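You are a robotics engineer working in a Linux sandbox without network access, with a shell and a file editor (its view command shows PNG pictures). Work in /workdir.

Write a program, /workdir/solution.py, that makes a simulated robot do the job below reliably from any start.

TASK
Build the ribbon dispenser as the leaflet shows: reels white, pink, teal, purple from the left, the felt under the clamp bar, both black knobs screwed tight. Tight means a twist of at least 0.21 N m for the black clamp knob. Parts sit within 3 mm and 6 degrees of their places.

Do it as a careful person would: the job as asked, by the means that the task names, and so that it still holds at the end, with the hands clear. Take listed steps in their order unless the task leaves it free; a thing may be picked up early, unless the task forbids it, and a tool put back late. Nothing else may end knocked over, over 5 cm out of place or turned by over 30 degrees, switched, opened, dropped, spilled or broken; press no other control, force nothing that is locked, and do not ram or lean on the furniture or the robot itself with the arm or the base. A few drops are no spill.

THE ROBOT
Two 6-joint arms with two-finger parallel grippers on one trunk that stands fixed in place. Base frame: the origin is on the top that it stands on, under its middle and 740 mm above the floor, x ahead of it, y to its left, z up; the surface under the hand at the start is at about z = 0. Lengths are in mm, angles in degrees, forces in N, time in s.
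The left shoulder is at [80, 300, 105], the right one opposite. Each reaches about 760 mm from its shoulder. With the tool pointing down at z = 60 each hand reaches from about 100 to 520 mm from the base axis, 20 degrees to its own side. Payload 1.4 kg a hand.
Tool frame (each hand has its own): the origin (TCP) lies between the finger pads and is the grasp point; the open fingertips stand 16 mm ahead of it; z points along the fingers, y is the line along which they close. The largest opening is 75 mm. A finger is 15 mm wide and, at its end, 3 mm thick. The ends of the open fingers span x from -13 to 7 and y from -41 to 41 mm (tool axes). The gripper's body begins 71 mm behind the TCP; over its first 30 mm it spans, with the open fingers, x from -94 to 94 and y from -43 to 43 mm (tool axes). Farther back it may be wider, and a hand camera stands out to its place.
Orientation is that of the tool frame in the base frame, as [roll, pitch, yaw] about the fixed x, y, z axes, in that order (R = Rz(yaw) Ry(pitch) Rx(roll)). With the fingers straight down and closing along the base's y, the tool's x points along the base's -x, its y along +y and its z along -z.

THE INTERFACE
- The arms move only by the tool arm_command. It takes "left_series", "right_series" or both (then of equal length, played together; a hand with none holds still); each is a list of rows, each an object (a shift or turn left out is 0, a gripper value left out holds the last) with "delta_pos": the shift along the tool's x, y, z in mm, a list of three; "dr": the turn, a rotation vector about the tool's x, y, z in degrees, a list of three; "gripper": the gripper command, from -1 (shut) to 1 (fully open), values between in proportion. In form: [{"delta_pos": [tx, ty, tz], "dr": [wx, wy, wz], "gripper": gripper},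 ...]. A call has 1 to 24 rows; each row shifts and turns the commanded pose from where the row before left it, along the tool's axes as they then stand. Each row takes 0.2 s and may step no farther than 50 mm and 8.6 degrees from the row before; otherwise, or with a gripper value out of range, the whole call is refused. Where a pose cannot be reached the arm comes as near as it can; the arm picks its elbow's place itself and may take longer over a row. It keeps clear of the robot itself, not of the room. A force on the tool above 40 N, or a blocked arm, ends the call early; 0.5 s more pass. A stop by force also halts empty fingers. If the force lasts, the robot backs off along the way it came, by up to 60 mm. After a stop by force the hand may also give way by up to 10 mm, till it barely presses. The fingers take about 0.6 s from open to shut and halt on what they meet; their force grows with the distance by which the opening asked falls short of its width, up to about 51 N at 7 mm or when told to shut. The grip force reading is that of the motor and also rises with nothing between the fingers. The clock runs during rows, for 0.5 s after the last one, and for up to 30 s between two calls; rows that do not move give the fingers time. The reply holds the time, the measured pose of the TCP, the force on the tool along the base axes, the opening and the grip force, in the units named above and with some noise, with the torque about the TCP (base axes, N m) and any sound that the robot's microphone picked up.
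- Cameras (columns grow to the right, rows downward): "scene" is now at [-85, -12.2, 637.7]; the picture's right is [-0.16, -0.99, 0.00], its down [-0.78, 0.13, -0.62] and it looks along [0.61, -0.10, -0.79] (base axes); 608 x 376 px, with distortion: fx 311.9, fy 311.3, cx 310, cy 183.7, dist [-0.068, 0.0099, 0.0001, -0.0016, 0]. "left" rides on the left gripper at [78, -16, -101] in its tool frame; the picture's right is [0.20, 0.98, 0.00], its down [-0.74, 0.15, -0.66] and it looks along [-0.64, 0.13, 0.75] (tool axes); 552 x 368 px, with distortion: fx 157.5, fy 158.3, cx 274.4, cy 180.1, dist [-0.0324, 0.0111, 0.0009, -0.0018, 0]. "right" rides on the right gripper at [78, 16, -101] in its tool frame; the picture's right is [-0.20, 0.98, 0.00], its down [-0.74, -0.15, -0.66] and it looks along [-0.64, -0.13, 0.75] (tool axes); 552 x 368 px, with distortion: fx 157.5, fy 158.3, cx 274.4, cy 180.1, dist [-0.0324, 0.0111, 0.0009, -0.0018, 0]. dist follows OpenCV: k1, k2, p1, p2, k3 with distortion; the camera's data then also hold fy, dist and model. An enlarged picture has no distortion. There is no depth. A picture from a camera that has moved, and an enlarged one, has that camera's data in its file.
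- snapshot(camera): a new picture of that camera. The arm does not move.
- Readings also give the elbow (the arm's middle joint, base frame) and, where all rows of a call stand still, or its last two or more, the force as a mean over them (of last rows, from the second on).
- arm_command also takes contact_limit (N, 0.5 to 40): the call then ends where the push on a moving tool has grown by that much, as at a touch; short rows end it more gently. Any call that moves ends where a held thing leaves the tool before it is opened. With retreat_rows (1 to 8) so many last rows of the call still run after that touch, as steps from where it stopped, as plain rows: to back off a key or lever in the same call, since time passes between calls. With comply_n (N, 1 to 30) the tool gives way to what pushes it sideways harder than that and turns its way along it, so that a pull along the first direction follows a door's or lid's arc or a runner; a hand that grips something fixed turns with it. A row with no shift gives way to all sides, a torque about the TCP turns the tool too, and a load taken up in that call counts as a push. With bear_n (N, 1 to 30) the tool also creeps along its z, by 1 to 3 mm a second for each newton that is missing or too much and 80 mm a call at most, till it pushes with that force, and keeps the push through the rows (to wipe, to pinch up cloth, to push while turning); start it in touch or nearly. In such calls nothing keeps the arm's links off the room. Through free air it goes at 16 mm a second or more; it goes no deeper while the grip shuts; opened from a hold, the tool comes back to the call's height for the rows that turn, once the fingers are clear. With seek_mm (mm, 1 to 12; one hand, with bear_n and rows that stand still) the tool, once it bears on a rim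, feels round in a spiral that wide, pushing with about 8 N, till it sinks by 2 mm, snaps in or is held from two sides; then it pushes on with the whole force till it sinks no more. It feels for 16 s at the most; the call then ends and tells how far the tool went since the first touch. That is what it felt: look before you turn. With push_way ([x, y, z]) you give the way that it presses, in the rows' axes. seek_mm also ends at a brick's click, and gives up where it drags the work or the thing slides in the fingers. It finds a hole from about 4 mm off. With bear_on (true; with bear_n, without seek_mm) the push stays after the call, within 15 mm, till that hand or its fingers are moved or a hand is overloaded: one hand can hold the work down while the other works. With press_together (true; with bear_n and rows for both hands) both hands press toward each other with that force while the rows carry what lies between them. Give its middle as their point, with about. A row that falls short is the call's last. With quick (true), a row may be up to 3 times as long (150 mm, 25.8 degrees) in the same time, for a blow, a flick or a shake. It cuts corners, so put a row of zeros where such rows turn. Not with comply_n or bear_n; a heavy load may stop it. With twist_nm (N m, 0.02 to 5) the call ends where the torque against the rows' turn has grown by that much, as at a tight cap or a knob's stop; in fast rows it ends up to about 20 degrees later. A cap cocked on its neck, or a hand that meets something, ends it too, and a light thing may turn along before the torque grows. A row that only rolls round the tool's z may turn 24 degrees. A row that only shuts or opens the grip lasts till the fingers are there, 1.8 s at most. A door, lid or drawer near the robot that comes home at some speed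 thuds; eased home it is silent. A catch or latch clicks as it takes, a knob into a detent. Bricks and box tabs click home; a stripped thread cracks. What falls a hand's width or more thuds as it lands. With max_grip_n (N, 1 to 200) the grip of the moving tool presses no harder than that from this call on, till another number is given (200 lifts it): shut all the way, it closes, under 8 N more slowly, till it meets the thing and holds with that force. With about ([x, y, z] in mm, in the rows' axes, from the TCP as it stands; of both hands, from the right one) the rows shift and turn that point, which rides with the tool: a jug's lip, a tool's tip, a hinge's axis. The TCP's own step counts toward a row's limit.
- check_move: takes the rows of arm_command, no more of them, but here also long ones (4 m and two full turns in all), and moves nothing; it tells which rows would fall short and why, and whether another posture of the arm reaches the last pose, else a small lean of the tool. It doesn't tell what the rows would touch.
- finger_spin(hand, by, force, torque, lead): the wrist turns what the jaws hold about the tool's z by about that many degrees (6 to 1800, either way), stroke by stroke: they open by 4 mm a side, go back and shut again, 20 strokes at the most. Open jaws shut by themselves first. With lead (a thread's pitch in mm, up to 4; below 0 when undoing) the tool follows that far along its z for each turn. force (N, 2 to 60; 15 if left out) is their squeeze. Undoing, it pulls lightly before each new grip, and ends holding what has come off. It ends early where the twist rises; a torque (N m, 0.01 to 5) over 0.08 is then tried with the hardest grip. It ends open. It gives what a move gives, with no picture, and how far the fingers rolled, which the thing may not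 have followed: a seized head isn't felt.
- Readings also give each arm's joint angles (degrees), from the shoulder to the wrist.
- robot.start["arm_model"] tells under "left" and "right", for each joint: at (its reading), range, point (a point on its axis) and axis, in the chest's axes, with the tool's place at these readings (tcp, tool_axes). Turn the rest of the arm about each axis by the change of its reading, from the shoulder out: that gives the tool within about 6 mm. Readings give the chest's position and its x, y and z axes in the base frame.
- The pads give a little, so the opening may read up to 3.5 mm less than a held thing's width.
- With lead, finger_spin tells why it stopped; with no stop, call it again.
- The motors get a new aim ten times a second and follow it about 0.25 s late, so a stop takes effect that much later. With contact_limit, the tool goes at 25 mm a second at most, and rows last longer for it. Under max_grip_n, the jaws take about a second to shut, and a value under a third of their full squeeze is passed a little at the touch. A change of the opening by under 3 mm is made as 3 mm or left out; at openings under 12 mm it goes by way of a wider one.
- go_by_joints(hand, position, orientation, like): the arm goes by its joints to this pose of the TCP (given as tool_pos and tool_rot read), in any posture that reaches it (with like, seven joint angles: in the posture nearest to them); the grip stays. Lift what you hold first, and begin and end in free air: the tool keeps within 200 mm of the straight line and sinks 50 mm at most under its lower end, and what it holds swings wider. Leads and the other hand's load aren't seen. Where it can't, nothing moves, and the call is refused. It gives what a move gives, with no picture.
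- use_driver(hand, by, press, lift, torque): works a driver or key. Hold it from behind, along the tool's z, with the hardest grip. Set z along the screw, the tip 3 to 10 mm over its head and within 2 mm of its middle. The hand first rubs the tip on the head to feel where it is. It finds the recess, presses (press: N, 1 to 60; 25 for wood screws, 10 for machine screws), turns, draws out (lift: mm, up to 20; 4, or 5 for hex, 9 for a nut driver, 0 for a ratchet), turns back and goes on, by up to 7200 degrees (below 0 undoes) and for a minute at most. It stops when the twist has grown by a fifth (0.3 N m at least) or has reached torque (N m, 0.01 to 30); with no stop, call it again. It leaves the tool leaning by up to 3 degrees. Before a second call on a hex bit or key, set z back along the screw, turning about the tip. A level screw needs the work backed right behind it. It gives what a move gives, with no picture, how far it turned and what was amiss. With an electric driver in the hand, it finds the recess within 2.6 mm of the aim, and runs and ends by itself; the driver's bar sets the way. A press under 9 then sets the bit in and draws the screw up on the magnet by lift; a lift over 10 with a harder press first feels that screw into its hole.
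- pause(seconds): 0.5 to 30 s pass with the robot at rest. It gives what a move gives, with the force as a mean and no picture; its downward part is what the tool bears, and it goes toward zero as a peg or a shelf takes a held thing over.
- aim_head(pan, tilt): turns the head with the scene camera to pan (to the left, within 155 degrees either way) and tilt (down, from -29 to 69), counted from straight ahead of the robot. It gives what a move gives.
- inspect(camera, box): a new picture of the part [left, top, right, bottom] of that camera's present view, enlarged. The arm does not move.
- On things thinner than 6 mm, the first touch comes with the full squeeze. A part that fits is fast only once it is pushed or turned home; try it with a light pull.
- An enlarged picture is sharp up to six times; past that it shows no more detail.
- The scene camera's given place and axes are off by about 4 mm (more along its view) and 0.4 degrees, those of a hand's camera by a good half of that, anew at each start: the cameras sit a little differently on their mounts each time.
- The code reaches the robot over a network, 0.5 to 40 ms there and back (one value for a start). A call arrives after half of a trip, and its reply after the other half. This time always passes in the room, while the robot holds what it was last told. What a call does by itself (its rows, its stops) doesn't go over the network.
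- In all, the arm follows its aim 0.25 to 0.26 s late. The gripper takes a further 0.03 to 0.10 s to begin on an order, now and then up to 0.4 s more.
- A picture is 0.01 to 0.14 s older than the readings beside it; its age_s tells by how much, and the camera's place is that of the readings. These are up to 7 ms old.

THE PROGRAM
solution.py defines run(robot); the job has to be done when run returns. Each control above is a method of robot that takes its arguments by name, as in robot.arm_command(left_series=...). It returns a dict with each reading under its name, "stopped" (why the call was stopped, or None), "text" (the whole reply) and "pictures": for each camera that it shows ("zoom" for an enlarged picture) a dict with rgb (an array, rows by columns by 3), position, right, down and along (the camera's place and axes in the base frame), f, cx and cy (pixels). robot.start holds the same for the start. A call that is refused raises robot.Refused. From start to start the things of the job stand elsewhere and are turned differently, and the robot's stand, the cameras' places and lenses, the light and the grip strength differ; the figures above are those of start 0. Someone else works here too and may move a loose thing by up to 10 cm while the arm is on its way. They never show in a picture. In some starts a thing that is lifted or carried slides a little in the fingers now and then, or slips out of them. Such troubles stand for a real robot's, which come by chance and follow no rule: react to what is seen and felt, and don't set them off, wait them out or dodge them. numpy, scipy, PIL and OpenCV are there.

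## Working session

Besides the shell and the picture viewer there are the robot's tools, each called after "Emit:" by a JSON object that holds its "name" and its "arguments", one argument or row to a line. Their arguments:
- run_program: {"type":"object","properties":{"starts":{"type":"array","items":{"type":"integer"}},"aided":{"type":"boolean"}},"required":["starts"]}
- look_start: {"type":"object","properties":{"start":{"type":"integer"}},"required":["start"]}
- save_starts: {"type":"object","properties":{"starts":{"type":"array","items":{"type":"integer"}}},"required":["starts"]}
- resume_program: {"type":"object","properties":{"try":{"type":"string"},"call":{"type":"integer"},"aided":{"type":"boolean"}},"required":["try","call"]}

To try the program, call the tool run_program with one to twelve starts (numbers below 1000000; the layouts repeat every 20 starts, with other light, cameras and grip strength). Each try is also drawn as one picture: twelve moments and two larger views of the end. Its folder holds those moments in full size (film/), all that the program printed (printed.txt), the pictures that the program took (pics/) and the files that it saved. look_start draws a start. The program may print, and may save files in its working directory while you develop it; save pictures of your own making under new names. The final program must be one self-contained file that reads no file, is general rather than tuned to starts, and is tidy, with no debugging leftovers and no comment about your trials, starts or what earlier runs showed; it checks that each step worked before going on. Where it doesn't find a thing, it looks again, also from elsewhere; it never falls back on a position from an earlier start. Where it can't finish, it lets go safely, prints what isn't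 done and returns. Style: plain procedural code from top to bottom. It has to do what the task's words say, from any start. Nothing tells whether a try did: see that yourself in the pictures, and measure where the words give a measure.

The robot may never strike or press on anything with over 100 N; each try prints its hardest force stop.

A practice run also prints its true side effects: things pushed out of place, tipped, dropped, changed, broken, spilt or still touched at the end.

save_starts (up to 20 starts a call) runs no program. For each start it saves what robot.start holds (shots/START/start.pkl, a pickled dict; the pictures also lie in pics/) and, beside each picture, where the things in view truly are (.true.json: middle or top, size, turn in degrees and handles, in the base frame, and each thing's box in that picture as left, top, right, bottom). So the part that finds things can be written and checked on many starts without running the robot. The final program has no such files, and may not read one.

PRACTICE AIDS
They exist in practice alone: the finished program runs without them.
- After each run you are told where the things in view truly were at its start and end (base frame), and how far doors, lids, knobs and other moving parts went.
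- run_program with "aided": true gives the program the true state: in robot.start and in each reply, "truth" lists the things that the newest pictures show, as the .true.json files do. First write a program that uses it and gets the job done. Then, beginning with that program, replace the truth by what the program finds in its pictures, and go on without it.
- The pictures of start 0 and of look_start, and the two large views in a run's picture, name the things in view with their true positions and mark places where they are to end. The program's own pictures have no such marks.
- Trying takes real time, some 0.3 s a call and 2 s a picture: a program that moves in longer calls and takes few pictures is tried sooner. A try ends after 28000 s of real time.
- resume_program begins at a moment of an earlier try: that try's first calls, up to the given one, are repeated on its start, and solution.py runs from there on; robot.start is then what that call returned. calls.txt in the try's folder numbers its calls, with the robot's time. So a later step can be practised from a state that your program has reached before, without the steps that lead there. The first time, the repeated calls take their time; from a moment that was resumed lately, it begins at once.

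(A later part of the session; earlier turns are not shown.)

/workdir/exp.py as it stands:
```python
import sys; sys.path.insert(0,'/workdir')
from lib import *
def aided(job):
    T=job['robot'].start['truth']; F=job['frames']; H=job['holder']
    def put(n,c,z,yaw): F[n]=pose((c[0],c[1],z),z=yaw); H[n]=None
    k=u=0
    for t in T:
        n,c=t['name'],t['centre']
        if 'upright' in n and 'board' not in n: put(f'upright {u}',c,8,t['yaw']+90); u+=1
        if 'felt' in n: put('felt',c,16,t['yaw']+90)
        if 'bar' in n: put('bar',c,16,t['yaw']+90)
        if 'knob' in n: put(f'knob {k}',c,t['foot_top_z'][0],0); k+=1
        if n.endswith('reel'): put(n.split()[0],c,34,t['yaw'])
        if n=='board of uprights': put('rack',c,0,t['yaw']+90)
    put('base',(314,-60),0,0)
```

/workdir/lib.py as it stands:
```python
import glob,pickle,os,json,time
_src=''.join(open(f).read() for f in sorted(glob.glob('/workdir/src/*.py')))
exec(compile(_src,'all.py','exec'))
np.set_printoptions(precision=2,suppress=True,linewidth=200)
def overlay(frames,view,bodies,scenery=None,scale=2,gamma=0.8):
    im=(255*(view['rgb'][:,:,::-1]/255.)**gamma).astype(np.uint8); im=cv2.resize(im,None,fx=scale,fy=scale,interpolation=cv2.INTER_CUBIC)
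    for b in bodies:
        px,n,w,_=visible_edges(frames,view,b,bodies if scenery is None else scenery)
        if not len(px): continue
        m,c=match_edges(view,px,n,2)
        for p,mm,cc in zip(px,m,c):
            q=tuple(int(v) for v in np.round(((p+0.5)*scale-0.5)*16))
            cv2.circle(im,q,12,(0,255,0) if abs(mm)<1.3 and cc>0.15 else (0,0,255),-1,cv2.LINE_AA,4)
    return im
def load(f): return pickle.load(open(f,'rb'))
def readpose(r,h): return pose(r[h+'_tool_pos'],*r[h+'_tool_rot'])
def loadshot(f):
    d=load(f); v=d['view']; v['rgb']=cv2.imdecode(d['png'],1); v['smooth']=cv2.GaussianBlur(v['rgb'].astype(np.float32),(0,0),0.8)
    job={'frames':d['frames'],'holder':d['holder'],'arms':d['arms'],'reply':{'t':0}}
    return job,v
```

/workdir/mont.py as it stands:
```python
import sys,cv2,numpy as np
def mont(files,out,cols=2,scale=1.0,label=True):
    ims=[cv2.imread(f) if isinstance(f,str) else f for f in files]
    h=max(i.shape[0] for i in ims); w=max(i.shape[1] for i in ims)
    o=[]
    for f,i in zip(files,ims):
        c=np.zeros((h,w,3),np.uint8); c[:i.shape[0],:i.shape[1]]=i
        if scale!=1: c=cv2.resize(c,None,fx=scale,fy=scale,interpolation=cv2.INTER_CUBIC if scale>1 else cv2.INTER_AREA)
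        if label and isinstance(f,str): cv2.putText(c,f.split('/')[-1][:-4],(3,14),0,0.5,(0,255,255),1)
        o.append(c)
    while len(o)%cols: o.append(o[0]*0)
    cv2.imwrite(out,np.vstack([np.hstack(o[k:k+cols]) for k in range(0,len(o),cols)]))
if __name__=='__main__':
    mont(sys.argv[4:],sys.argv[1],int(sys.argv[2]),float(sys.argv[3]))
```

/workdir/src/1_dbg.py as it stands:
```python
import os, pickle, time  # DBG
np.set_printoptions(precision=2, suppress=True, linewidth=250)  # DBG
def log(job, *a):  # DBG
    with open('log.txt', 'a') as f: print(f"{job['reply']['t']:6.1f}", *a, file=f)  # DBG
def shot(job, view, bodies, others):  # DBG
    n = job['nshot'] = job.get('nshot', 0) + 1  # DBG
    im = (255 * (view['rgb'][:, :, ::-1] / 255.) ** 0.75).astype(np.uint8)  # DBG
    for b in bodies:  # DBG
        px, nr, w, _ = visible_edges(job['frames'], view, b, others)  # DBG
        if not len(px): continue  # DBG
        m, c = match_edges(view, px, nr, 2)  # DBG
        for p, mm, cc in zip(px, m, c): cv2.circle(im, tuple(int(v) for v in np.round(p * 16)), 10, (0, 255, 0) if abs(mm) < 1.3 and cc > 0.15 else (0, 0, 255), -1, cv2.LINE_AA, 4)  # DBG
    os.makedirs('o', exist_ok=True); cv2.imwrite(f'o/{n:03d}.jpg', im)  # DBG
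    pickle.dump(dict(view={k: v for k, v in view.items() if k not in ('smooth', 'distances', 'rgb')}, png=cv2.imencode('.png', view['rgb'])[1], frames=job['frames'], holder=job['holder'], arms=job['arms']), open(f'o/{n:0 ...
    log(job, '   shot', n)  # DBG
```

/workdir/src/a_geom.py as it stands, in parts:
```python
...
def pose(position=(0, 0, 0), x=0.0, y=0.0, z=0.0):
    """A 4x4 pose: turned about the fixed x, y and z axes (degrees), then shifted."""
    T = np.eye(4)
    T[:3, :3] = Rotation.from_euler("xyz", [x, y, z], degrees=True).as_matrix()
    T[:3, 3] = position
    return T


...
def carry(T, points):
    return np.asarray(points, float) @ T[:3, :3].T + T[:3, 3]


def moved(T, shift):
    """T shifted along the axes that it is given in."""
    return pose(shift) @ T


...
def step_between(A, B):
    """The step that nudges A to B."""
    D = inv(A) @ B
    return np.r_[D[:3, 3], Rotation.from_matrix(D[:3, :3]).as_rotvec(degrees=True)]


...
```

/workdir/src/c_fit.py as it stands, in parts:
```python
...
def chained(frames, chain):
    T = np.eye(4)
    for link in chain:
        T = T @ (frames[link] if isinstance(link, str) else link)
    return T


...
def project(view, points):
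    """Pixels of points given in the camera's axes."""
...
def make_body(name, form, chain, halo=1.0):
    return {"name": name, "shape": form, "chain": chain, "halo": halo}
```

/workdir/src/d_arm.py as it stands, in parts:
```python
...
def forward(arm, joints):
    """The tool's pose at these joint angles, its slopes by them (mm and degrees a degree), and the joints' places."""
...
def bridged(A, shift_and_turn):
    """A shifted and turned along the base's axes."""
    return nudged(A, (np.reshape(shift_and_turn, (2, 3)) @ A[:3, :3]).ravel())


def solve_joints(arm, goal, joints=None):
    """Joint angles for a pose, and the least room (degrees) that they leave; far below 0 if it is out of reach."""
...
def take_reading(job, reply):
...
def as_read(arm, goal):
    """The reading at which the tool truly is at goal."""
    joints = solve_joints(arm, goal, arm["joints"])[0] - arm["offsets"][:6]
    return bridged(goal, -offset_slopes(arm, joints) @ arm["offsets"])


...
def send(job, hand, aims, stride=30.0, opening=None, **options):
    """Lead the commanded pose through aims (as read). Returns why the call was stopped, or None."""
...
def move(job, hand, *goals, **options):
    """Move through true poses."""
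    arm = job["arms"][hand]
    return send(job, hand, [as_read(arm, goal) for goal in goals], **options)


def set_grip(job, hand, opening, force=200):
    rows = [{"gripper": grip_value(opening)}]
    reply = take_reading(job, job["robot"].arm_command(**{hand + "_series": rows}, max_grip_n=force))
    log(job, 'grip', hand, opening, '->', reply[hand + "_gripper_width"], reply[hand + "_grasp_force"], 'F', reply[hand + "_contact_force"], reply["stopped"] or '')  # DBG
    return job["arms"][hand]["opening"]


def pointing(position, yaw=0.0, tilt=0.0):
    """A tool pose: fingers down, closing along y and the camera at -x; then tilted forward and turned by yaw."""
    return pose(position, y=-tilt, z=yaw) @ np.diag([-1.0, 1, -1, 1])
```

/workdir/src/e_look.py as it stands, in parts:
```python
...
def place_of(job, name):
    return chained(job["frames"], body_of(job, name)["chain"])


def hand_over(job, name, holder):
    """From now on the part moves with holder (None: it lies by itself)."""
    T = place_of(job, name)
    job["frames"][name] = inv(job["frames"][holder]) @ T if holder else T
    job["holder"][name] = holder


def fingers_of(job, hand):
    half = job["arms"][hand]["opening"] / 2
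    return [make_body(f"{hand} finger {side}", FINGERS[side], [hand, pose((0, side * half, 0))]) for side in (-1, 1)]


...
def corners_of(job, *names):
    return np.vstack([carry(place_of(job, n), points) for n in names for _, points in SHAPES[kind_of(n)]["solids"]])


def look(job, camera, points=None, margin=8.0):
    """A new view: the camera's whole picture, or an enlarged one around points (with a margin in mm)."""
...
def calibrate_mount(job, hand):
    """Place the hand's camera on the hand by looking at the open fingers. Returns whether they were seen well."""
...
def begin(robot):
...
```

View /tmp/a.png

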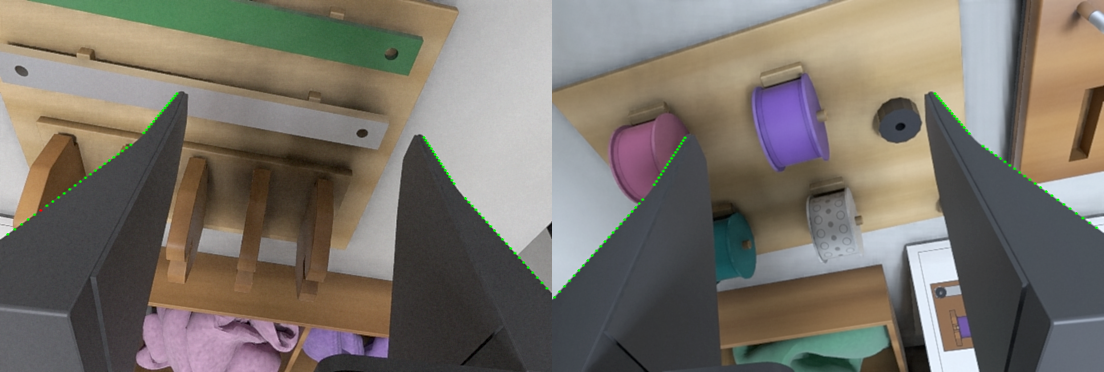

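```bash
cd /workdir; cat >> src/1_dbg.py <<'E'
def checkpoint(job, name):  # DBG
    pickle.dump({k: v for k, v in job.items() if k not in ('robot', 'reply')}, open(f'cp_{name}.pkl', 'wb')); log(job, 'CHECKPOINT', name)  # DBG
def restore(robot, path):  # DBG
    job = pickle.load(open('/workdir/runs/' + path, 'rb')); job['robot'] = robot; job['nshot'] = 0; take_reading(job, robot.start); return job  # DBG
E
cat > src/f_handle.py <<'E'
# ---------------------------------------------------------------- picking and placing

ROUGH, FINE = (6, 6, 6, 2.5, 2.5, 2.5), (2, 2, 2, 0.5, 0.5, 0.5)
IN_HAND, SETTLED = (2, 1, 2, 1, 2, 1), (0.7, 0.3, 0.7, 0.3, 0.7, 0.3)


def least_room(arm, poses):
    joints, rooms = None, []
    for T in poses:
        joints, room = solve_joints(arm, T, joints)
        rooms.append(room)
    return min(rooms)


def come_down_on(job, hand, aim):
    """Come to aim with every joint turning as it will on the way down, so that friction and play act alike each time."""
    arm = job["arms"][hand]
    slopes = forward(arm, solve_joints(arm, aim, arm["joints"])[0])[1]
    rise = np.linalg.solve(slopes, (0, 0, 9, 0, 0, 0))
    back = np.where(np.abs(rise) < 0.25, 1, np.sign(rise)) * np.maximum(np.abs(rise), (0.9, 0.9, 0.9, 1.5, 1.5, 1.5))
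    before = bridged(aim, slopes @ back)
    send(job, hand, [before, before, aim, aim])


def line_up(job, hand, name, seat, points, tolerance):
    """Bring the held part to seat (a pose in the base's frame), as seen by the hand's camera."""
    arm, frames = job["arms"][hand], job["frames"]
    aim = as_read(arm, frames["base"] @ seat @ inv(frames[name]))
    for attempt in range(8):
        come_down_on(job, hand, aim)
        view = look(job, hand, np.vstack([corners_of(job, name), carry(frames["base"], points)]))
        fit(job, [view], ["base", name], {hand: FINE, name: SETTLED}, [(hand, ["base"])])
        miss = step_between(frames["base"] @ seat, place_of(job, name))
        log(job, 'MISS', miss)  # DBG
        if np.all(np.abs(miss) < tolerance):
            return True
        aim = bridged(aim, gap(frames[hand], frames["base"] @ seat @ inv(frames[name])))
    return False
E
cat > solution.py <<'E'
import sys; sys.path.insert(0,'/workdir')
from exp import *
def run(robot):
    job=begin(robot); aided(job); F=job['frames']
    for h,s in SIDE.items():
        move(job,h,pointing((380,s*296,145),0,5),pointing((220,s*300,140),0,5))
        calibrate_mount(job,h)
    v=look(job,'scene',corners_of(job,'base'))
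    fit(job,[v],['base'],{'scene':[4,4,4,.4,.4,.4]},[('scene',['base'])])
    h='left'; arm=job['arms'][h]
    for k in (4,3,2):
        name=f'upright {k}'; ups=[f'upright {j}' for j in range(k+1)]
        seat=pose((SLOT_X,(2-k)*SLOT_PITCH,BASE_TOP))
        for tilt in (25,30,35,40,45,50):
            grip=pointing((14,0,62),0,tilt)
            room=least_room(arm,[moved(T@grip,(0,0,z)) for T,z in ((place_of(job,name),0),(place_of(job,name),60),(F['base']@seat,25),(F['base']@seat,-12))])
            if room>5: break
        log(job,'tilt',tilt,room)
        move(job,h,moved(F[h],(0,0,max(0,130-F[h][2,3]))),moved(place_of(job,name)@grip,(0,0,60)),opening=28)
        v=look(job,h); A=ups+['rack','base']
        fit(job,[v],A,{h:ROUGH},[(h,A)])
        move(job,h,moved(place_of(job,name)@grip,(0,0,38)))
        v=look(job,h,corners_of(job,name))
        fit(job,[v],[name,'rack'],{h:FINE,name:[1,.5,.2,.5,.1,.5]},[(h,[name])])
        move(job,h,place_of(job,name)@grip,stride=12)
        set_grip(job,h,0); hand_over(job,name,h)
        move(job,h,moved(F[h],(0,0,36)),stride=10)
        v=look(job,h,corners_of(job,name))
        fit(job,[v],[name],{name:IN_HAND},[(name,[name])])
        move(job,h,moved(F['base']@seat@inv(F[name]),(0,0,15)))
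        v=look(job,h); fit(job,[v],['base'],{h:ROUGH},[(h,['base'])])
        pts=carry(seat,[(x,y,0) for x in (-32,32) for y in (-50,50)])
        line_up(job,h,name,moved(seat,(0,0,3)),pts,(.25,.2,1,.4,.6,.25))
        checkpoint(job,f'u{k}')
        for dz in (3,3,3,3,3,3):
            send(job,h,[moved(arm['aim'],(0,0,-dz))],stride=3)
            log(job,'   foot',step_between(F['base']@seat,place_of(job,name)))
            if gap(arm['read'],arm['aim'])[2]<-8: break
        v=look(job,h,np.vstack([corners_of(job,name),carry(F['base'],pts)]))
        fit(job,[v],['base',name],{h:FINE,name:SETTLED})
        log(job,'END',step_between(F['base']@seat,place_of(job,name)))
        if step_between(F['base']@seat,place_of(job,name))[2]>-5: return
        set_grip(job,h,28); hand_over(job,name,'base')
        move(job,h,moved(F[h],(0,0,55)))
        v=look(job,h,corners_of(job,name),30)
        fit(job,[v],['base',name],{h:FINE,name:SETTLED})
        log(job,'FINAL',step_between(seat,F[name]))
E
```

```text
(no output)
```

Emit:
{"name": "run_program", "arguments": {
  "starts": [0],
  "aided": true
}}

```text
start 0: the program ran to its end; ended at 97 s after 113 calls; force stops 0; side effects: none; picture: runs/009_start0/film.png
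truly, at the start (base frame, mm): wooden upright middle [385.0, 336.0, 47.0], turned -90.0 degrees; wooden upright middle [385.0, 290.0, 47.0], turned -90.0 degrees; wooden upright middle [386.0, 244.0, 47.0], turned -90.0 degrees; wooden upright middle [386.0, 198.0, 47.0], turned -90.0 degrees; wooden upright middle [386.0, 152.0, 47.0], turned -90.0 degrees; white lace reel middle [383.0, -320.0, 34.0], turned 2.0 degrees; pink ribbon reel middle [287.0, -414.0, 34.0], turned 2.0 degrees; teal ribbon reel middle [387.0, -410.0, 34.0], turned 2.0 degrees; purple ribbon reel middle [283.0, -324.0, 34.0], turned 2.0 degrees; green felt strip middle [241.0, 244.0, 19.0], turned -90.0 degrees; silver clamp bar middle [296.0, 244.0, 20.0], turned -90.0 degrees; black clamp knob middle [314.0, -262.0, 15.0], turned -170.0 degrees; black clamp knob middle [408.0, -225.0, 15.0], turned -130.0 degrees; board of uprights middle [331.0, 244.0, 8.0], turned -90.0 degrees; board of reels middle [334.0, -342.0, 7.0], turned -88.0 degrees; small pink lace top middle [602.0, 277.0, 31.0], its own corners (two of the hem, then the upper outer ends) [[618.0, 350.0, 10.0], [666.0, 185.0, 2.0], [597.0, 252.0, 1.0], [583.0, 273.0, 1.0]], the middle of its top edge [662.0, 247.0, 2.0], 15% lying open
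truly, at the end (base frame, mm): wooden upright middle [385.0, 336.0, 47.0], turned -90.0 degrees; wooden upright middle [385.0, 290.0, 47.0], turned -90.0 degrees; wooden upright middle [344.0, -60.0, 51.0], turned -90.0 degrees; wooden upright middle [344.0, -103.0, 51.0], turned -90.0 degrees; wooden upright middle [344.0, -147.0, 51.0], turned -90.0 degrees; white lace reel middle [383.0, -320.0, 34.0], turned 2.0 degrees; pink ribbon reel middle [287.0, -414.0, 34.0], turned 2.0 degrees; teal ribbon reel middle [387.0, -410.0, 34.0], turned 2.0 degrees; purple ribbon reel middle [283.0, -324.0, 34.0], turned 2.0 degrees; green felt strip middle [240.0, 244.0, 19.0], turned -90.0 degrees; silver clamp bar middle [295.0, 244.0, 20.0], turned -90.0 degrees; black clamp knob middle [314.0, -262.0, 15.0], turned -170.0 degrees; black clamp knob middle [408.0, -225.0, 15.0], turned -130.0 degrees; dispenser base middle [315.0, -60.0, 25.0], turned -90.0 degrees; board of reels middle [334.0, -342.0, 7.0], turned -88.0 degrees; dispenser leaflet middle [571.0, -64.0, 133.0], turned -92.0 degrees
```

```bash
cd /workdir; grep -v shot runs/009_start0/log.txt | cut -c1-190 | sed -n '6,200p' | grep -v "^ *[0-9.]* fit" | head -90
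```

```text
   4.5 tilt 40 8.659582527333242
   7.3 send left 9 at [399.  153.6 128.8] lag [ 1.   -1.6   1.2  -0.23 -0.3   0.31] F [-2.7, 3.7, 0.4] w 28.1  
   8.5 send left 1 at [400.88 153.05 108.79] lag [-0.87 -1.05 -0.79 -0.04 -0.02  0.3 ] F [0.6, 0.7, 2.2] w 28.1  
  10.0 send left 4 at [399.27 152.35  72.58] lag [ 0.65 -0.48 -2.58  0.17  0.07  0.41] F [0.6, 0.9, 3.8] w 28.1  
  11.0 grip left 0 -> 11.0 51.0 F [0.1, -0.2, 1.5] 
  12.3 send left 4 at [397.81 153.67 102.67] lag [ 1.58 -1.09  6.13 -0.56 -0.91 -0.02] F [5.0, -1.0, -0.6] w 11.0  
  15.3 send left 11 at [ 358.33 -143.5   100.42] lag [-0.4  -3.18  3.17 -0.12 -0.53 -0.06] F [-4.9, 15.8, -5.0] w 11.0  
  16.9 send left 4 at [ 357.39 -146.04   88.43] lag [ 0.59 -0.65  3.12 -0.13  0.03 -0.24] F [0.8, -4.0, 0.8] w 11.0  
  16.9 MISS [-2.97 -0.52 -3.46  0.2   0.14 -0.18]
  18.6 send left 4 at [ 357.36 -147.04   87.86] lag [ 1.21 -0.46  6.81 -0.7  -0.22 -0.09] F [-1.8, 3.5, -1.5] w 11.0  
  18.6 MISS [-1.32  0.63 -3.59  0.57  0.32 -0.27]
  20.2 send left 4 at [ 357.54 -146.52   93.44] lag [ 1.68 -0.88  4.89 -0.39  0.   -0.04] F [4.4, -9.3, 2.9] w 11.0  
  20.2 MISS [-0.14  0.15  1.23 -0.29 -0.14 -0.14]
  21.8 send left 4 at [ 358.13 -147.49   91.22] lag [ 1.48 -0.22  5.22 -0.39 -0.07 -0.16] F [-2.8, 5.8, -2.7] w 11.0  
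  21.8 MISS [ 0.3  -0.87  0.24  0.    0.04  0.16]
  23.3 send left 4 at [ 357.22 -146.67   92.6 ] lag [ 2.13 -0.39  4.19 -0.39 -0.11 -0.12] F [-1.4, 3.9, -3.0] w 11.0  
  23.3 MISS [-0.62  0.34  0.93 -0.   -0.04 -0.03]
  25.0 send left 4 at [ 357.9  -147.75   88.49] lag [ 2.2   0.57  7.25 -0.53 -0.28  0.08] F [0.9, -5.3, 0.6] w 11.0  
  25.0 MISS [-0.59 -0.69 -3.3   0.15  0.29 -0.26]
  26.6 send left 4 at [ 357.98 -147.     94.74] lag [ 2.15  0.6   4.12 -0.32 -0.26  0.07] F [0.3, -4.5, 1.8] w 11.0  
  26.6 MISS [ 0.18 -0.78  3.28 -0.22 -0.01  0.06]
  28.2 send left 4 at [ 358.37 -146.85   91.8 ] lag [ 1.58  0.61  3.94 -0.41 -0.07 -0.26] F [1.0, -3.0, 0.0] w 11.0  
  28.2 MISS [ 0.66  0.51  0.04  0.08 -0.16  0.29]
  28.2 CHECKPOINT u4
  29.3 send left 1 at [ 357.61 -146.7    88.53] lag [ 2.28  1.01  4.14 -0.33 -0.07 -0.09] F [2.2, -6.0, 2.7] w 11.0  
  29.3    foot [-0.07  0.13 -0.17  0.   -0.16  0.12]
  30.0 send left 1 at [ 358.38 -146.36   87.11] lag [ 1.48  0.71  2.54 -0.12  0.05 -0.29] F [1.3, -5.6, 1.3] w 11.0  
  30.0    foot [ 0.84  0.18 -1.62 -0.21 -0.28  0.32]
  30.8 send left 1 at [ 358.46 -146.31   83.59] lag [ 1.38  0.71  3.04 -0.04  0.05 -0.23] F [1.0, -1.3, -0.2] w 11.0  
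  30.8    foot [ 0.92  0.17 -5.14 -0.29 -0.28  0.26]
  31.5 send left 1 at [ 358.32 -146.24   80.89] lag [ 1.48  0.71  2.74 -0.11 -0.05 -0.09] F [-3.8, 6.5, -2.3] w 11.0  
  31.5    foot [ 0.67  0.34 -7.81 -0.22 -0.18  0.13]
  32.3 send left 1 at [ 358.48 -146.26   76.69] lag [ 1.28  0.81  3.94 -0.11 -0.05 -0.09] F [0.8, -3.7, 1.2] w 11.0  
  32.3    foot [  0.81   0.32 -12.01  -0.23  -0.17   0.13]
  33.0 send left 1 at [ 358.28 -146.35   76.48] lag [ 1.48  0.91  1.14 -0.03 -0.05 -0.13] F [-1.3, 0.5, -0.1] w 11.0  
  33.0    foot [  0.63   0.14 -12.23  -0.3   -0.18   0.16]
  33.0 END [  1.09   0.15 -11.78  -0.24   0.06   0.09]
  34.1 grip left 28 -> 28.1 0.2 F [-0.3, -0.6, 0.4] 
  35.1 send left 2 at [ 359.91 -143.3   127.81] lag [-0.41 -2.48  4.34  0.37  0.23 -0.06] F [-3.2, 4.2, -1.1] w 28.1  ["left hand out of reach, approached as far as the arm can: row 2 (row 2
  35.1 FINAL [  1.73   0.52 -12.12   0.07  -0.12   0.07]
  35.1 tilt 25 6.837772939400594
  38.4 send left 13 at [400.31 194.53 126.72] lag [-0.37  3.54  3.25 -0.38 -0.18 -0.16] F [-1.1, 0.0, -2.1] w 28.1  
  39.6 send left 1 at [398.66 195.78 106.76] lag [ 1.31  2.26  1.22 -0.22  0.01 -0.07] F [2.5, -1.8, 2.1] w 28.1  
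  41.2 send left 4 at [398.18 196.71  69.56] lag [ 1.81  1.23  0.42 -0.3   0.03  0.06] F [0.6, -0.7, 2.5] w 28.1  
  42.1 grip left 0 -> 11.4 51.0 F [2.0, -1.4, 1.4] 
  43.5 send left 4 at [395.87 196.93  97.18] lag [ 2.33 -0.4   7.82 -0.25 -0.8   0.07] F [1.6, -0.4, -3.2] w 11.4  
  46.6 send left 11 at [ 356.14 -101.65   96.35] lag [ 0.99 -1.67  3.14 -0.27 -0.53 -0.04] F [3.6, -7.2, 1.7] w 11.4  
  48.2 send left 4 at [ 354.72 -104.39   83.84] lag [ 2.43  1.11  3.62 -0.19 -0.09  0.07] F [1.4, -3.3, 2.7] w 11.4  
  48.2 MISS [-2.78 -0.86 -3.27 -0.02  0.21 -0.21]
  49.8 send left 4 at [ 356.77 -103.9    85.48] lag [ 2.88  1.5   5.44 -0.44 -0.32 -0.06] F [-1.9, 2.8, -1.6] w 11.4  
  49.8 MISS [-0.83 -0.25 -1.69  0.24  0.25  0.07]
  51.4 send left 4 at [ 357.4  -103.4    86.35] lag [ 2.65  1.39  6.39 -0.42 -0.26  0.01] F [2.3, -5.6, 1.9] w 11.4  
  51.4 MISS [-0.03  0.09 -1.52 -0.01  0.02 -0.04]
  53.0 send left 4 at [ 358.06 -102.84   86.21] lag [ 1.77  0.7   7.51 -0.5  -0.28 -0.19] F [-3.4, 5.1, -2.1] w 11.4  
  53.0 MISS [ 1.18  0.56 -0.71  0.02 -0.01  0.19]
  54.6 send left 4 at [ 355.82 -104.21   86.28] lag [ 3.1   1.41  8.61 -0.78 -0.57  0.08] F [-1.4, 1.4, -1.4] w 11.4  
  54.6 MISS [-1.67 -0.45 -1.17  0.3   0.39 -0.33]
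  56.2 send left 4 at [ 357.06 -103.36   86.87] lag [ 3.16  1.25  9.08 -0.72 -0.66 -0.01] F [-0.6, -0.5, -0.7] w 11.4  
  56.2 MISS [-0.22  0.37 -0.47 -0.16  0.04  0.02]
  57.8 send left 4 at [ 357.86 -103.69   87.79] lag [ 2.44  1.41  8.65 -0.75 -0.4  -0.13] F [0.7, -3.0, 0.3] w 11.4  
  57.8 MISS [ 0.88 -0.42  0.49  0.12 -0.26  0.08]
  59.4 send left 4 at [ 357.1  -104.02   86.47] lag [ 2.43  1.93  9.6  -0.86 -0.34 -0.11] F [1.5, -3.0, -0.4] w 11.4  
  59.4 MISS [ 0.1  -0.26 -1.18  0.2  -0.    0.06]
  59.4 CHECKPOINT u3
  60.4 send left 1 at [ 357.51 -104.24   83.97] lag [ 2.13  2.23  8.8  -0.87 -0.24 -0.11] F [5.4, -10.4, 2.2] w 11.4  
  60.4    foot [ 0.49 -0.52 -0.42  0.2  -0.1   0.06]
  61.2 send left 1 at [ 357.37 -103.59   81.36] lag [ 2.23  1.63  8.4  -0.77 -0.34 -0.16] F [1.3, -3.9, 0.6] w 11.4  
  61.2    foot [ 0.24  0.02 -3.    0.11 -0.    0.12]
  62.0 send left 1 at [ 357.24 -103.83   77.16] lag [ 2.33  1.93  9.6  -0.86 -0.34 -0.11] F [4.6, -9.3, 1.9] w 11.4  
  62.0    foot [ 0.11 -0.11 -7.2   0.2  -0.    0.06]
  62.7 send left 1 at [ 357.5  -103.78   74.77] lag [ 2.03  1.93  9.   -0.95 -0.34 -0.15] F [1.7, -4.1, 0.1] w 11.4  
  62.7    foot [ 0.36  0.02 -9.59  0.28  0.    0.11]
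  63.5 send left 1 at [ 356.29 -104.54   73.04] lag [ 3.23  2.73  7.7  -0.78 -0.24 -0.06] F [8.1, -13.1, 3.8] w 11.4  
  63.5    foot [ -0.73  -0.9  -11.35   0.11  -0.11   0.02]
  64.3 send left 1 at [ 357.16 -103.32   71.75] lag [ 2.33  1.53  6.   -0.59 -0.33 -0.17] F [-1.6, 0.9, 0.2] w 11.4  
  64.3    foot [  0.04   0.1  -12.61  -0.07  -0.01   0.13]
  64.3 END [  0.18   0.15 -11.97  -0.11  -0.09   0.1 ]
  65.4 grip left 28 -> 28.1 0.1 F [1.1, -2.1, 1.4] 
  66.4 send left 2 at [ 356.4  -103.75  125.09] lag [0.96 0.53 2.45 0.27 0.21 0.14] F [-2.0, 2.9, -1.2] w 28.1  
  66.4 FINAL [  0.12   0.07 -12.02  -0.09  -0.09   0.03]
  66.4 tilt 25 19.184788922073153
  69.7 send left 13 at [400.86 242.57 124.74] lag [-0.94  1.49  5.26 -0.29 -0.22 -0.17] F [-1.0, -1.3, -0.6] w 28.1  
  70.8 send left 1 at [400.09 240.53 106.18] lag [-0.15  3.52  1.79 -0.02  0.31 -0.12] F [-1.6, 0.3, 0.9] w 28.1  
  72.4 send left 4 at [398.84 241.26  68.79] lag [ 1.12  2.69  1.2  -0.    0.04 -0.11] F [2.5, -0.4, 0.6] w 28.1  
  73.3 grip left 0 -> 11.4 50.8 F [-1.4, 0.7, 0.6] 
  74.7 send left 4 at [396.79 241.32  95.8 ] lag [ 2.07  0.66  8.81 -0.24 -0.99  0.07] F [0.8, 0.5, -1.7] w 11.4  
  77.6 send left 11 at [355.48 -60.19  93.66] lag [ 2.2   0.34  5.03 -0.44 -0.49  0.34] F [-5.1, 10.0, -4.5] w 11.4  
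  79.2 send left 4 at [355.74 -62.03  84.25] lag [2.   2.18 2.39 0.01 0.17 0.09] F [1.7, -4.6, 2.9] w 11.4  
  79.2 MISS [-3.27 -3.39 -3.04 -0.07 -0.09 -0.22]
  80.8 send left 4 at [357.99 -60.18  80.35] lag [ 1.55  2.34  8.81 -0.44 -0.26 -0.05] F [1.6, -1.9, 0.4] w 11.4  
```

```bash
cd /workdir; grep -n "59\.[0-9]" runs/009_start0/calls.txt | cut -c1-150; head -3 runs/009_start0/calls.txt | cut -c1-200
cat > solution.py <<'E'
import sys; sys.path.insert(0,'/workdir')
from exp import *
def run(robot):
    job=restore(robot,'009_start0/cp_u3.pkl'); F=job['frames']; h='left'; arm=job['arms'][h]
    aim=moved(arm['aim'],(0,0,8)); send(job,h,[aim])
    J=forward(arm,arm['joints'])[1]
    def show(tag): 
        g=gap(aim,arm['read']); log(job,'R',tag,g,np.linalg.solve(J,g))
    for k in range(3): send(job,h,[aim]); show('still')
    rise=np.linalg.solve(J,(0,0,9,0,0,0)); log(job,'R rise',rise)
    back=np.where(np.abs(rise)<0.25,1,np.sign(rise))*np.maximum(np.abs(rise),(0.9,0.9,0.9,1.5,1.5,1.5))
    for k in range(4):
        send(job,h,[bridged(aim,J@back*f) for f in (1,1,0,0)]); show('quick')
    for k in range(2): send(job,h,[aim]); show('still')
    for k in range(5):
        send(job,h,[bridged(aim,J@back*f) for f in (.5,1,1,.8,.6,.4,.25,.12,.05,0)]); show('slow')
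    for k in range(2): send(job,h,[aim]); show('still')
    for k in range(5):
        send(job,h,[bridged(aim,J@back*f) for f in (.5,1,1.5,1.5,1.3,1.1,.9,.75,.6,.5,.4,.3,.22,.15,.1,.05,.02,0)]); show('slower')
    for k in range(8):
        send(job,h,[bridged(aim,-J@back*0.04*(k+1))]); show('creep')
E
```

```text
66:66 59.4 s arm_command
67:67 59.5 s inspect
1 2.1 s arm_command
2 2.2 s inspect
3 4.5 s arm_command
```

Emit:
{"name": "resume_program", "arguments": {
  "try": "009_start0",
  "call": 67
}}

```text
start 0: the program ran to its end; ended at 111 s after 30 calls; force stops 0; side effects: trim cheek3 is still touched; picture: runs/010_start0/film.png
truly, at the start (base frame, mm): wooden upright middle [385.0, 336.0, 47.0], turned -90.0 degrees; wooden upright middle [385.0, 290.0, 47.0], turned -90.0 degrees; wooden upright middle [386.0, 244.0, 47.0], turned -90.0 degrees; wooden upright middle [386.0, 198.0, 47.0], turned -90.0 degrees; wooden upright middle [386.0, 152.0, 47.0], turned -90.0 degrees; white lace reel middle [383.0, -320.0, 34.0], turned 2.0 degrees; pink ribbon reel middle [287.0, -414.0, 34.0], turned 2.0 degrees; teal ribbon reel middle [387.0, -410.0, 34.0], turned 2.0 degrees; purple ribbon reel middle [283.0, -324.0, 34.0], turned 2.0 degrees; green felt strip middle [241.0, 244.0, 19.0], turned -90.0 degrees; silver clamp bar middle [296.0, 244.0, 20.0], turned -90.0 degrees; black clamp knob middle [314.0, -262.0, 15.0], turned -170.0 degrees; black clamp knob middle [408.0, -225.0, 15.0], turned -130.0 degrees; board of uprights middle [331.0, 244.0, 8.0], turned -90.0 degrees; board of reels middle [334.0, -342.0, 7.0], turned -88.0 degrees; small pink lace top middle [602.0, 277.0, 31.0], its own corners (two of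 the hem, then the upper outer ends) [[618.0, 350.0, 10.0], [666.0, 185.0, 2.0], [597.0, 252.0, 1.0], [583.0, 273.0, 1.0]], the middle of its top edge [662.0, 247.0, 2.0], 15% lying open
truly, at the end (base frame, mm): wooden upright middle [385.0, 336.0, 47.0], turned -90.0 degrees; wooden upright middle [385.0, 290.0, 47.0], turned -90.0 degrees; wooden upright middle [385.0, 244.0, 47.0], turned -90.0 degrees; wooden upright middle [346.0, -103.0, 70.0], turned -90.0 degrees; wooden upright middle [344.0, -147.0, 51.0], turned -90.0 degrees; white lace reel middle [383.0, -320.0, 34.0], turned 2.0 degrees; pink ribbon reel middle [287.0, -414.0, 34.0], turned 2.0 degrees; teal ribbon reel middle [387.0, -410.0, 34.0], turned 2.0 degrees; purple ribbon reel middle [283.0, -324.0, 34.0], turned 2.0 degrees; green felt strip middle [240.0, 244.0, 19.0], turned -90.0 degrees; silver clamp bar middle [295.0, 244.0, 20.0], turned -90.0 degrees; black clamp knob middle [314.0, -262.0, 15.0], turned -170.0 degrees; black clamp knob middle [408.0, -225.0, 15.0], turned -130.0 degrees; dispenser base middle [315.0, -60.0, 25.0], turned -90.0 degrees; board of reels middle [334.0, -342.0, 7.0], turned -88.0 degrees; dispenser leaflet middle [571.0, -64.0, 133.0], turned -92.0 degrees
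```

```bash
cd /workdir; d=$(ls -d runs/* | tail -1); echo $d; grep " R " $d/log.txt
```

```text
runs/010_start0
  61.0 R still [-2.23 -1.23 -5.2   0.33  0.22  0.13] [ 0.31  0.22  0.74 -0.39  0.12  0.46]
  61.7 R still [-2.23 -1.23 -5.2   0.33  0.22  0.13] [ 0.31  0.22  0.74 -0.39  0.12  0.46]
  62.5 R still [-2.23 -1.23 -5.1   0.33  0.22  0.13] [ 0.31  0.23  0.7  -0.36  0.12  0.46]
  62.5 R rise [ 0.    1.13 -4.15  3.03  0.    0.  ]
  63.8 R quick [-2.03 -2.63 -7.5   0.77  0.54 -0.04] [ 0.36  1.56 -1.25  0.75  0.06  0.34]
  65.4 R quick [-2.53 -2.13 -5.7   0.68  0.43  0.22] [ 0.4   1.33 -1.23  0.95  0.18  0.64]
  66.7 R quick [ -3.23  -2.83 -10.     0.68   0.53   0.21] [ 0.49  1.02  0.31 -0.19  0.12  0.75]
  68.1 R quick [-2.13 -1.23 -9.5   0.68  0.53 -0.09] [ 0.26  0.54  1.08 -0.69 -0.03  0.21]
  68.8 R still [-2.13 -1.23 -9.8   0.68  0.53 -0.09] [ 0.26  0.5   1.22 -0.79 -0.03  0.21]
  69.6 R still [-2.13 -1.23 -9.8   0.68  0.53 -0.09] [ 0.26  0.5   1.22 -0.79 -0.03  0.21]
  72.1 R slow [-1.73 -1.93 -8.    0.68  0.33 -0.08] [ 0.33  0.89  0.14 -0.19  0.16  0.22]
  74.7 R slow [-1.93 -1.33 -9.5   0.77  0.44 -0.04] [ 0.3   0.7   0.81 -0.53  0.12  0.25]
  77.2 R slow [-1.33 -2.43 -9.3   0.6   0.23  0.17] [ 0.34  0.88  0.47 -0.54  0.27  0.49]
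  79.8 R slow [ -1.33  -1.93 -10.6    0.68   0.53  -0.09] [ 0.23  0.87  0.74 -0.69 -0.04  0.17]
  82.3 R slow [-1.13 -2.73 -9.7   0.69  0.23  0.12] [ 0.36  1.13  0.11 -0.38  0.3   0.44]
  83.1 R still [-1.13 -2.63 -9.7   0.69  0.23  0.12] [ 0.35  1.09  0.19 -0.41  0.3   0.43]
  83.8 R still [-1.13 -2.63 -9.7   0.69  0.23  0.12] [ 0.35  1.09  0.19 -0.41  0.3   0.43]
  88.0 R slower [-1.23 -2.03 -9.4   0.87  0.04  0.11] [ 0.41  0.95  0.4  -0.44  0.57  0.41]
  92.1 R slower [ -1.43  -1.93 -10.4    0.68   0.33   0.12] [ 0.31  0.76  0.94 -0.79  0.21  0.41]
  96.3 R slower [ -0.73  -2.03 -11.6    0.96   0.14  -0.05] [ 0.34  0.97  0.85 -0.87  0.47  0.19]
 100.5 R slower [ -0.93  -1.53 -10.4    0.95   0.24  -0.15] [ 0.3   0.93  0.62 -0.6   0.35  0.06]
 104.6 R slower [-0.43 -2.43 -7.4   0.43 -0.08  0.38] [ 0.32  0.8   0.25 -0.49  0.48  0.64]
 105.3 R creep [-0.43 -2.43 -7.4   0.43 -0.08  0.38] [ 0.32  0.8   0.25 -0.49  0.48  0.64]
 106.1 R creep [ -0.83  -2.53 -11.3    0.51   0.13  -0.07] [ 0.3   0.41  1.85 -1.68  0.23  0.18]
 106.8 R creep [ -0.03  -1.53 -10.4    0.51   0.33   0.02] [ 0.1   0.56  1.32 -1.23  0.04  0.13]
 107.6 R creep [ -0.03  -1.53 -10.4    0.42   0.32  -0.02] [ 0.09  0.38  1.65 -1.48 -0.02  0.08]
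 108.3 R creep [  0.07  -1.53 -10.3    0.42   0.32  -0.02] [ 0.08  0.42  1.56 -1.43 -0.03  0.07]
 109.1 R creep [  0.27  -1.33 -10.4    0.51   0.33   0.02] [ 0.06  0.55  1.34 -1.25  0.02  0.09]
 109.8 R creep [  0.27  -1.53 -12.7    0.51   0.33   0.02] [ 0.07  0.34  2.26 -1.96  0.03  0.1 ]
 110.6 R creep [ -0.03  -1.53 -13.     0.5    0.62  -0.38] [-0.    0.37  2.23 -1.96 -0.35 -0.32]
```

```bash
cd /workdir; cat > solution.py <<'E'
import sys; sys.path.insert(0,'/workdir')
from exp import *
def run(robot):
    job=restore(robot,'009_start0/cp_u3.pkl'); F=job['frames']; h='left'; arm=job['arms'][h]
    name='upright 3'; seat=pose((SLOT_X,-SLOT_PITCH,BASE_TOP)); pts=carry(seat,[(x,y,0) for x in (-32,32) for y in (-50,50)])
    def see():
        v=look(job,h,np.vstack([corners_of(job,name),carry(F['base'],pts)]))
        fit(job,[v],['base',name],{h:FINE,name:SETTLED},[(h,['base'])])
        return step_between(F['base']@seat,place_of(job,name))
    for off in ((0,1.2),(0,2),(0,3),(0,-2),(1.5,0),(-2.5,0)):
        goal=F['base']@moved(seat,(*off,2.5))@inv(F[name])
        for k in range(4):
            send(job,h,[bridged(arm['aim'],gap(F[h],goal))],stride=5)
        log(job,'R',off,see())
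        for k in range(3):
            send(job,h,[moved(arm['aim'],(0,0,-3.5))],stride=2)
            log(job,'R     ',step_between(F['base']@seat,place_of(job,name)),job['reply']['left_contact_force'])
        log(job,'R   ->',see())
        send(job,h,[moved(arm['aim'],(0,0,15))],stride=5)
E
```

```text
(no output)
```

Emit:
{"name": "resume_program", "arguments": {
  "try": "009_start0",
  "call": 67
}}

```text
start 0: the program ran to its end; ended at 106 s after 60 calls; force stops 0; side effects: trim cheek3 is still touched; picture: runs/011_start0/film.png
truly, at the start (base frame, mm): wooden upright middle [385.0, 336.0, 47.0], turned -90.0 degrees; wooden upright middle [385.0, 290.0, 47.0], turned -90.0 degrees; wooden upright middle [386.0, 244.0, 47.0], turned -90.0 degrees; wooden upright middle [386.0, 198.0, 47.0], turned -90.0 degrees; wooden upright middle [386.0, 152.0, 47.0], turned -90.0 degrees; white lace reel middle [383.0, -320.0, 34.0], turned 2.0 degrees; pink ribbon reel middle [287.0, -414.0, 34.0], turned 2.0 degrees; teal ribbon reel middle [387.0, -410.0, 34.0], turned 2.0 degrees; purple ribbon reel middle [283.0, -324.0, 34.0], turned 2.0 degrees; green felt strip middle [241.0, 244.0, 19.0], turned -90.0 degrees; silver clamp bar middle [296.0, 244.0, 20.0], turned -90.0 degrees; black clamp knob middle [314.0, -262.0, 15.0], turned -170.0 degrees; black clamp knob middle [408.0, -225.0, 15.0], turned -130.0 degrees; board of uprights middle [331.0, 244.0, 8.0], turned -90.0 degrees; board of reels middle [334.0, -342.0, 7.0], turned -88.0 degrees; small pink lace top middle [602.0, 277.0, 31.0], its own corners (two of the hem, then the upper outer ends) [[618.0, 350.0, 10.0], [666.0, 185.0, 2.0], [597.0, 252.0, 1.0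], [583.0, 273.0, 1.0]], the middle of its top edge [662.0, 247.0, 2.0], 15% lying open
truly, at the end (base frame, mm): wooden upright middle [385.0, 336.0, 47.0], turned -90.0 degrees; wooden upright middle [385.0, 290.0, 47.0], turned -90.0 degrees; wooden upright middle [385.0, 244.0, 47.0], turned -90.0 degrees; wooden upright middle [342.0, -102.0, 74.0], turned -90.0 degrees; wooden upright middle [344.0, -147.0, 51.0], turned -90.0 degrees; white lace reel middle [383.0, -320.0, 34.0], turned 2.0 degrees; pink ribbon reel middle [287.0, -414.0, 34.0], turned 2.0 degrees; teal ribbon reel middle [387.0, -410.0, 34.0], turned 2.0 degrees; purple ribbon reel middle [283.0, -324.0, 34.0], turned 2.0 degrees; green felt strip middle [240.0, 244.0, 19.0], turned -90.0 degrees; silver clamp bar middle [295.0, 244.0, 20.0], turned -90.0 degrees; black clamp knob middle [314.0, -262.0, 15.0], turned -170.0 degrees; black clamp knob middle [408.0, -225.0, 15.0], turned -130.0 degrees; dispenser base middle [315.0, -60.0, 25.0], turned -90.0 degrees; board of reels middle [334.0, -342.0, 7.0], turned -88.0 degrees; dispenser leaflet middle [571.0, -64.0, 133.0], turned -92.0 degrees
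```

```bash
cd /workdir; d=$(ls -d runs/* | tail -1); echo $d; grep " R " $d/log.txt
```

```text
runs/011_start0
  62.5 R (0, 1.2) [ 0.94  1.27  3.18 -0.35 -0.16 -0.17]
  63.8 R      [ 0.01  0.94  0.   -0.35 -0.06 -0.27] [2.1, -3.6, 3.2]
  64.7 R      [ 0.69  1.65 -0.63 -0.53 -0.17 -0.16] [0.6, -1.7, 2.9]
  65.6 R      [ 0.43  1.18 -0.4  -0.7  -0.38 -0.26] [1.8, -3.6, 3.7]
  65.6 R   -> [ 0.72  1.55  0.01 -0.71 -0.29 -0.21]
  70.3 R (0, 2) [ 1.24  2.65 -0.01  0.2   0.02 -0.04]
  71.5 R      [-0.63  1.85 -0.69  0.03 -0.19 -0.23] [2.7, -4.4, 2.7]
  72.4 R      [-0.62  1.66 -0.34 -0.22 -0.3  -0.17] [7.2, -13.3, 5.8]
  73.4 R      [-0.22  1.89 -1.17 -0.4  -0.41 -0.16] [-0.5, -0.1, 3.1]
  73.4 R   -> [ 1.23  2.51  0.09 -0.46 -0.44 -0.11]
  77.8 R (0, 3) [-0.38  2.49  1.69 -0.23  0.08  0.25]
  79.0 R      [-0.2   2.54 -0.05 -0.4  -0.03  0.26] [2.4, -3.5, 1.9]
  80.0 R      [-0.97  1.9   0.18 -0.75 -0.25  0.18] [7.7, -12.6, 5.8]
  81.0 R      [ 0.02  3.01 -0.45 -0.83 -0.35  0.23] [2.5, -3.3, 3.9]
  81.0 R   -> [-0.38  2.41 -0.06 -0.83 -0.16  0.21]
  85.6 R (0, -2) [ 1.12 -1.98 -0.13 -0.1  -0.01 -0.12]
  86.8 R      [-0.11 -0.93  0.2   0.09  0.    0.08] [2.6, -2.1, 0.3]
  87.8 R      [-0.54 -0.81 -1.57  0.26  0.11  0.07] [2.6, -1.3, 1.9]
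  88.7 R      [-0.19 -0.23 -6.17  0.35  0.11  0.01] [1.8, -2.0, 1.8]
  88.7 R   -> [-0.31 -0.36 -5.88  0.36  0.09 -0.01]
  93.5 R (1.5, 0) [ 0.43 -0.81  1.24  0.   -0.12 -0.11]
  94.7 R      [ 0.87  0.71 -1.16 -0.09 -0.12  0.05] [2.1, -5.9, 1.2]
  95.7 R      [ 0.51  0.7  -5.84 -0.   -0.02 -0.01] [3.7, -6.0, 2.2]
  96.6 R      [ 0.48  1.14 -8.57 -0.09 -0.12  0.05] [2.1, -3.9, 0.0]
  96.6 R   -> [-0.24  0.27 -7.97 -0.04 -0.05 -0.08]
 101.2 R (-2.5, 0) [-2.25  1.79  2.69  0.09  0.08  0.07]
 102.4 R      [-1.73  0.94  1.84 -0.09 -0.03 -0.02] [0.9, -2.1, 0.4]
 103.4 R      [-1.17  1.54 -0.42 -0.    0.08  0.13] [0.2, -0.5, 1.4]
 104.3 R      [-1.45  1.39 -0.21 -0.44 -0.14  0.1 ] [1.3, -4.5, 3.5]
 104.3 R   -> [-1.76  1.01 -0.04 -0.42 -0.19  0.08]
```

```bash
cd /workdir; cat > t2.py <<'E'
from lib import *
from mont import mont
def draw(job,v,sc=2):
    im=cv2.resize((255*(v['rgb'][:,:,::-1]/255.)**.6).astype(np.uint8),None,fx=sc,fy=sc,interpolation=cv2.INTER_CUBIC); F=job['frames']; C=inv(chained(F,v['chain']))
    for h in SIDE:
        if h==v['chain'][0]: continue
        for b in fingers_of(job,h)+[make_body('p',PALMS[h],[h])]:
            for pl,pts in b['shape']['solids']:
                loc=carry(C@chained(F,b['chain']),pts)
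                if loc[:,2].min()<10: continue
                px=((project(v,loc)+.5)*sc).astype(np.int32); cv2.polylines(im,[cv2.convexHull(px)],True,(0,255,0),1,cv2.LINE_AA)
    return im
ims=[draw(*loadshot(f'runs/008_start0/o/{n:03d}.pkl'),1.5) for n in (8,9,12)]
d=load('shots/0/start.pkl')
class R: start=d
job=begin(R); ims.append(draw(job,job['whole']['scene'],3)[250:800,350:1260])
mont(ims,'/tmp/a.png',2)
print(d['arm_model']['left']['range'])
for s in range(20):
    T=json.load(open(f'shots/{s}/pics/000_scene.true.json')); T=T if isinstance(T,list) else T['things']
    L=[t for t in T if 'leaflet' in t['name']]; B=[t for t in T if t['name']=='board of uprights']; 
    print(s,[(t['centre'],t['size'],t['yaw']) for t in L],[t['centre'] for t in B])
E
python3 t2.py | head -8
```

```text
[[-148.0, 173.0], [-88.0, 118.0], [0.0, 0.0], [2.0, 175.0], [-88.0, 88.0], [2.0, 178.0], [-118.0, 118.0]]
0 [] [[331.0, 244.0, 8.0]]
1 [] [[346.0, 232.0, 8.0]]
2 [] [[279.0, 227.0, 8.0]]
3 [([526.0, -148.0, 133.0], [420.0, 193.0, 265.0], -87.0)] []
4 [] [[297.0, 195.0, 8.0]]
5 [] [[344.0, 238.0, 8.0]]
6 [] [[325.0, 243.0, 8.0]]
```

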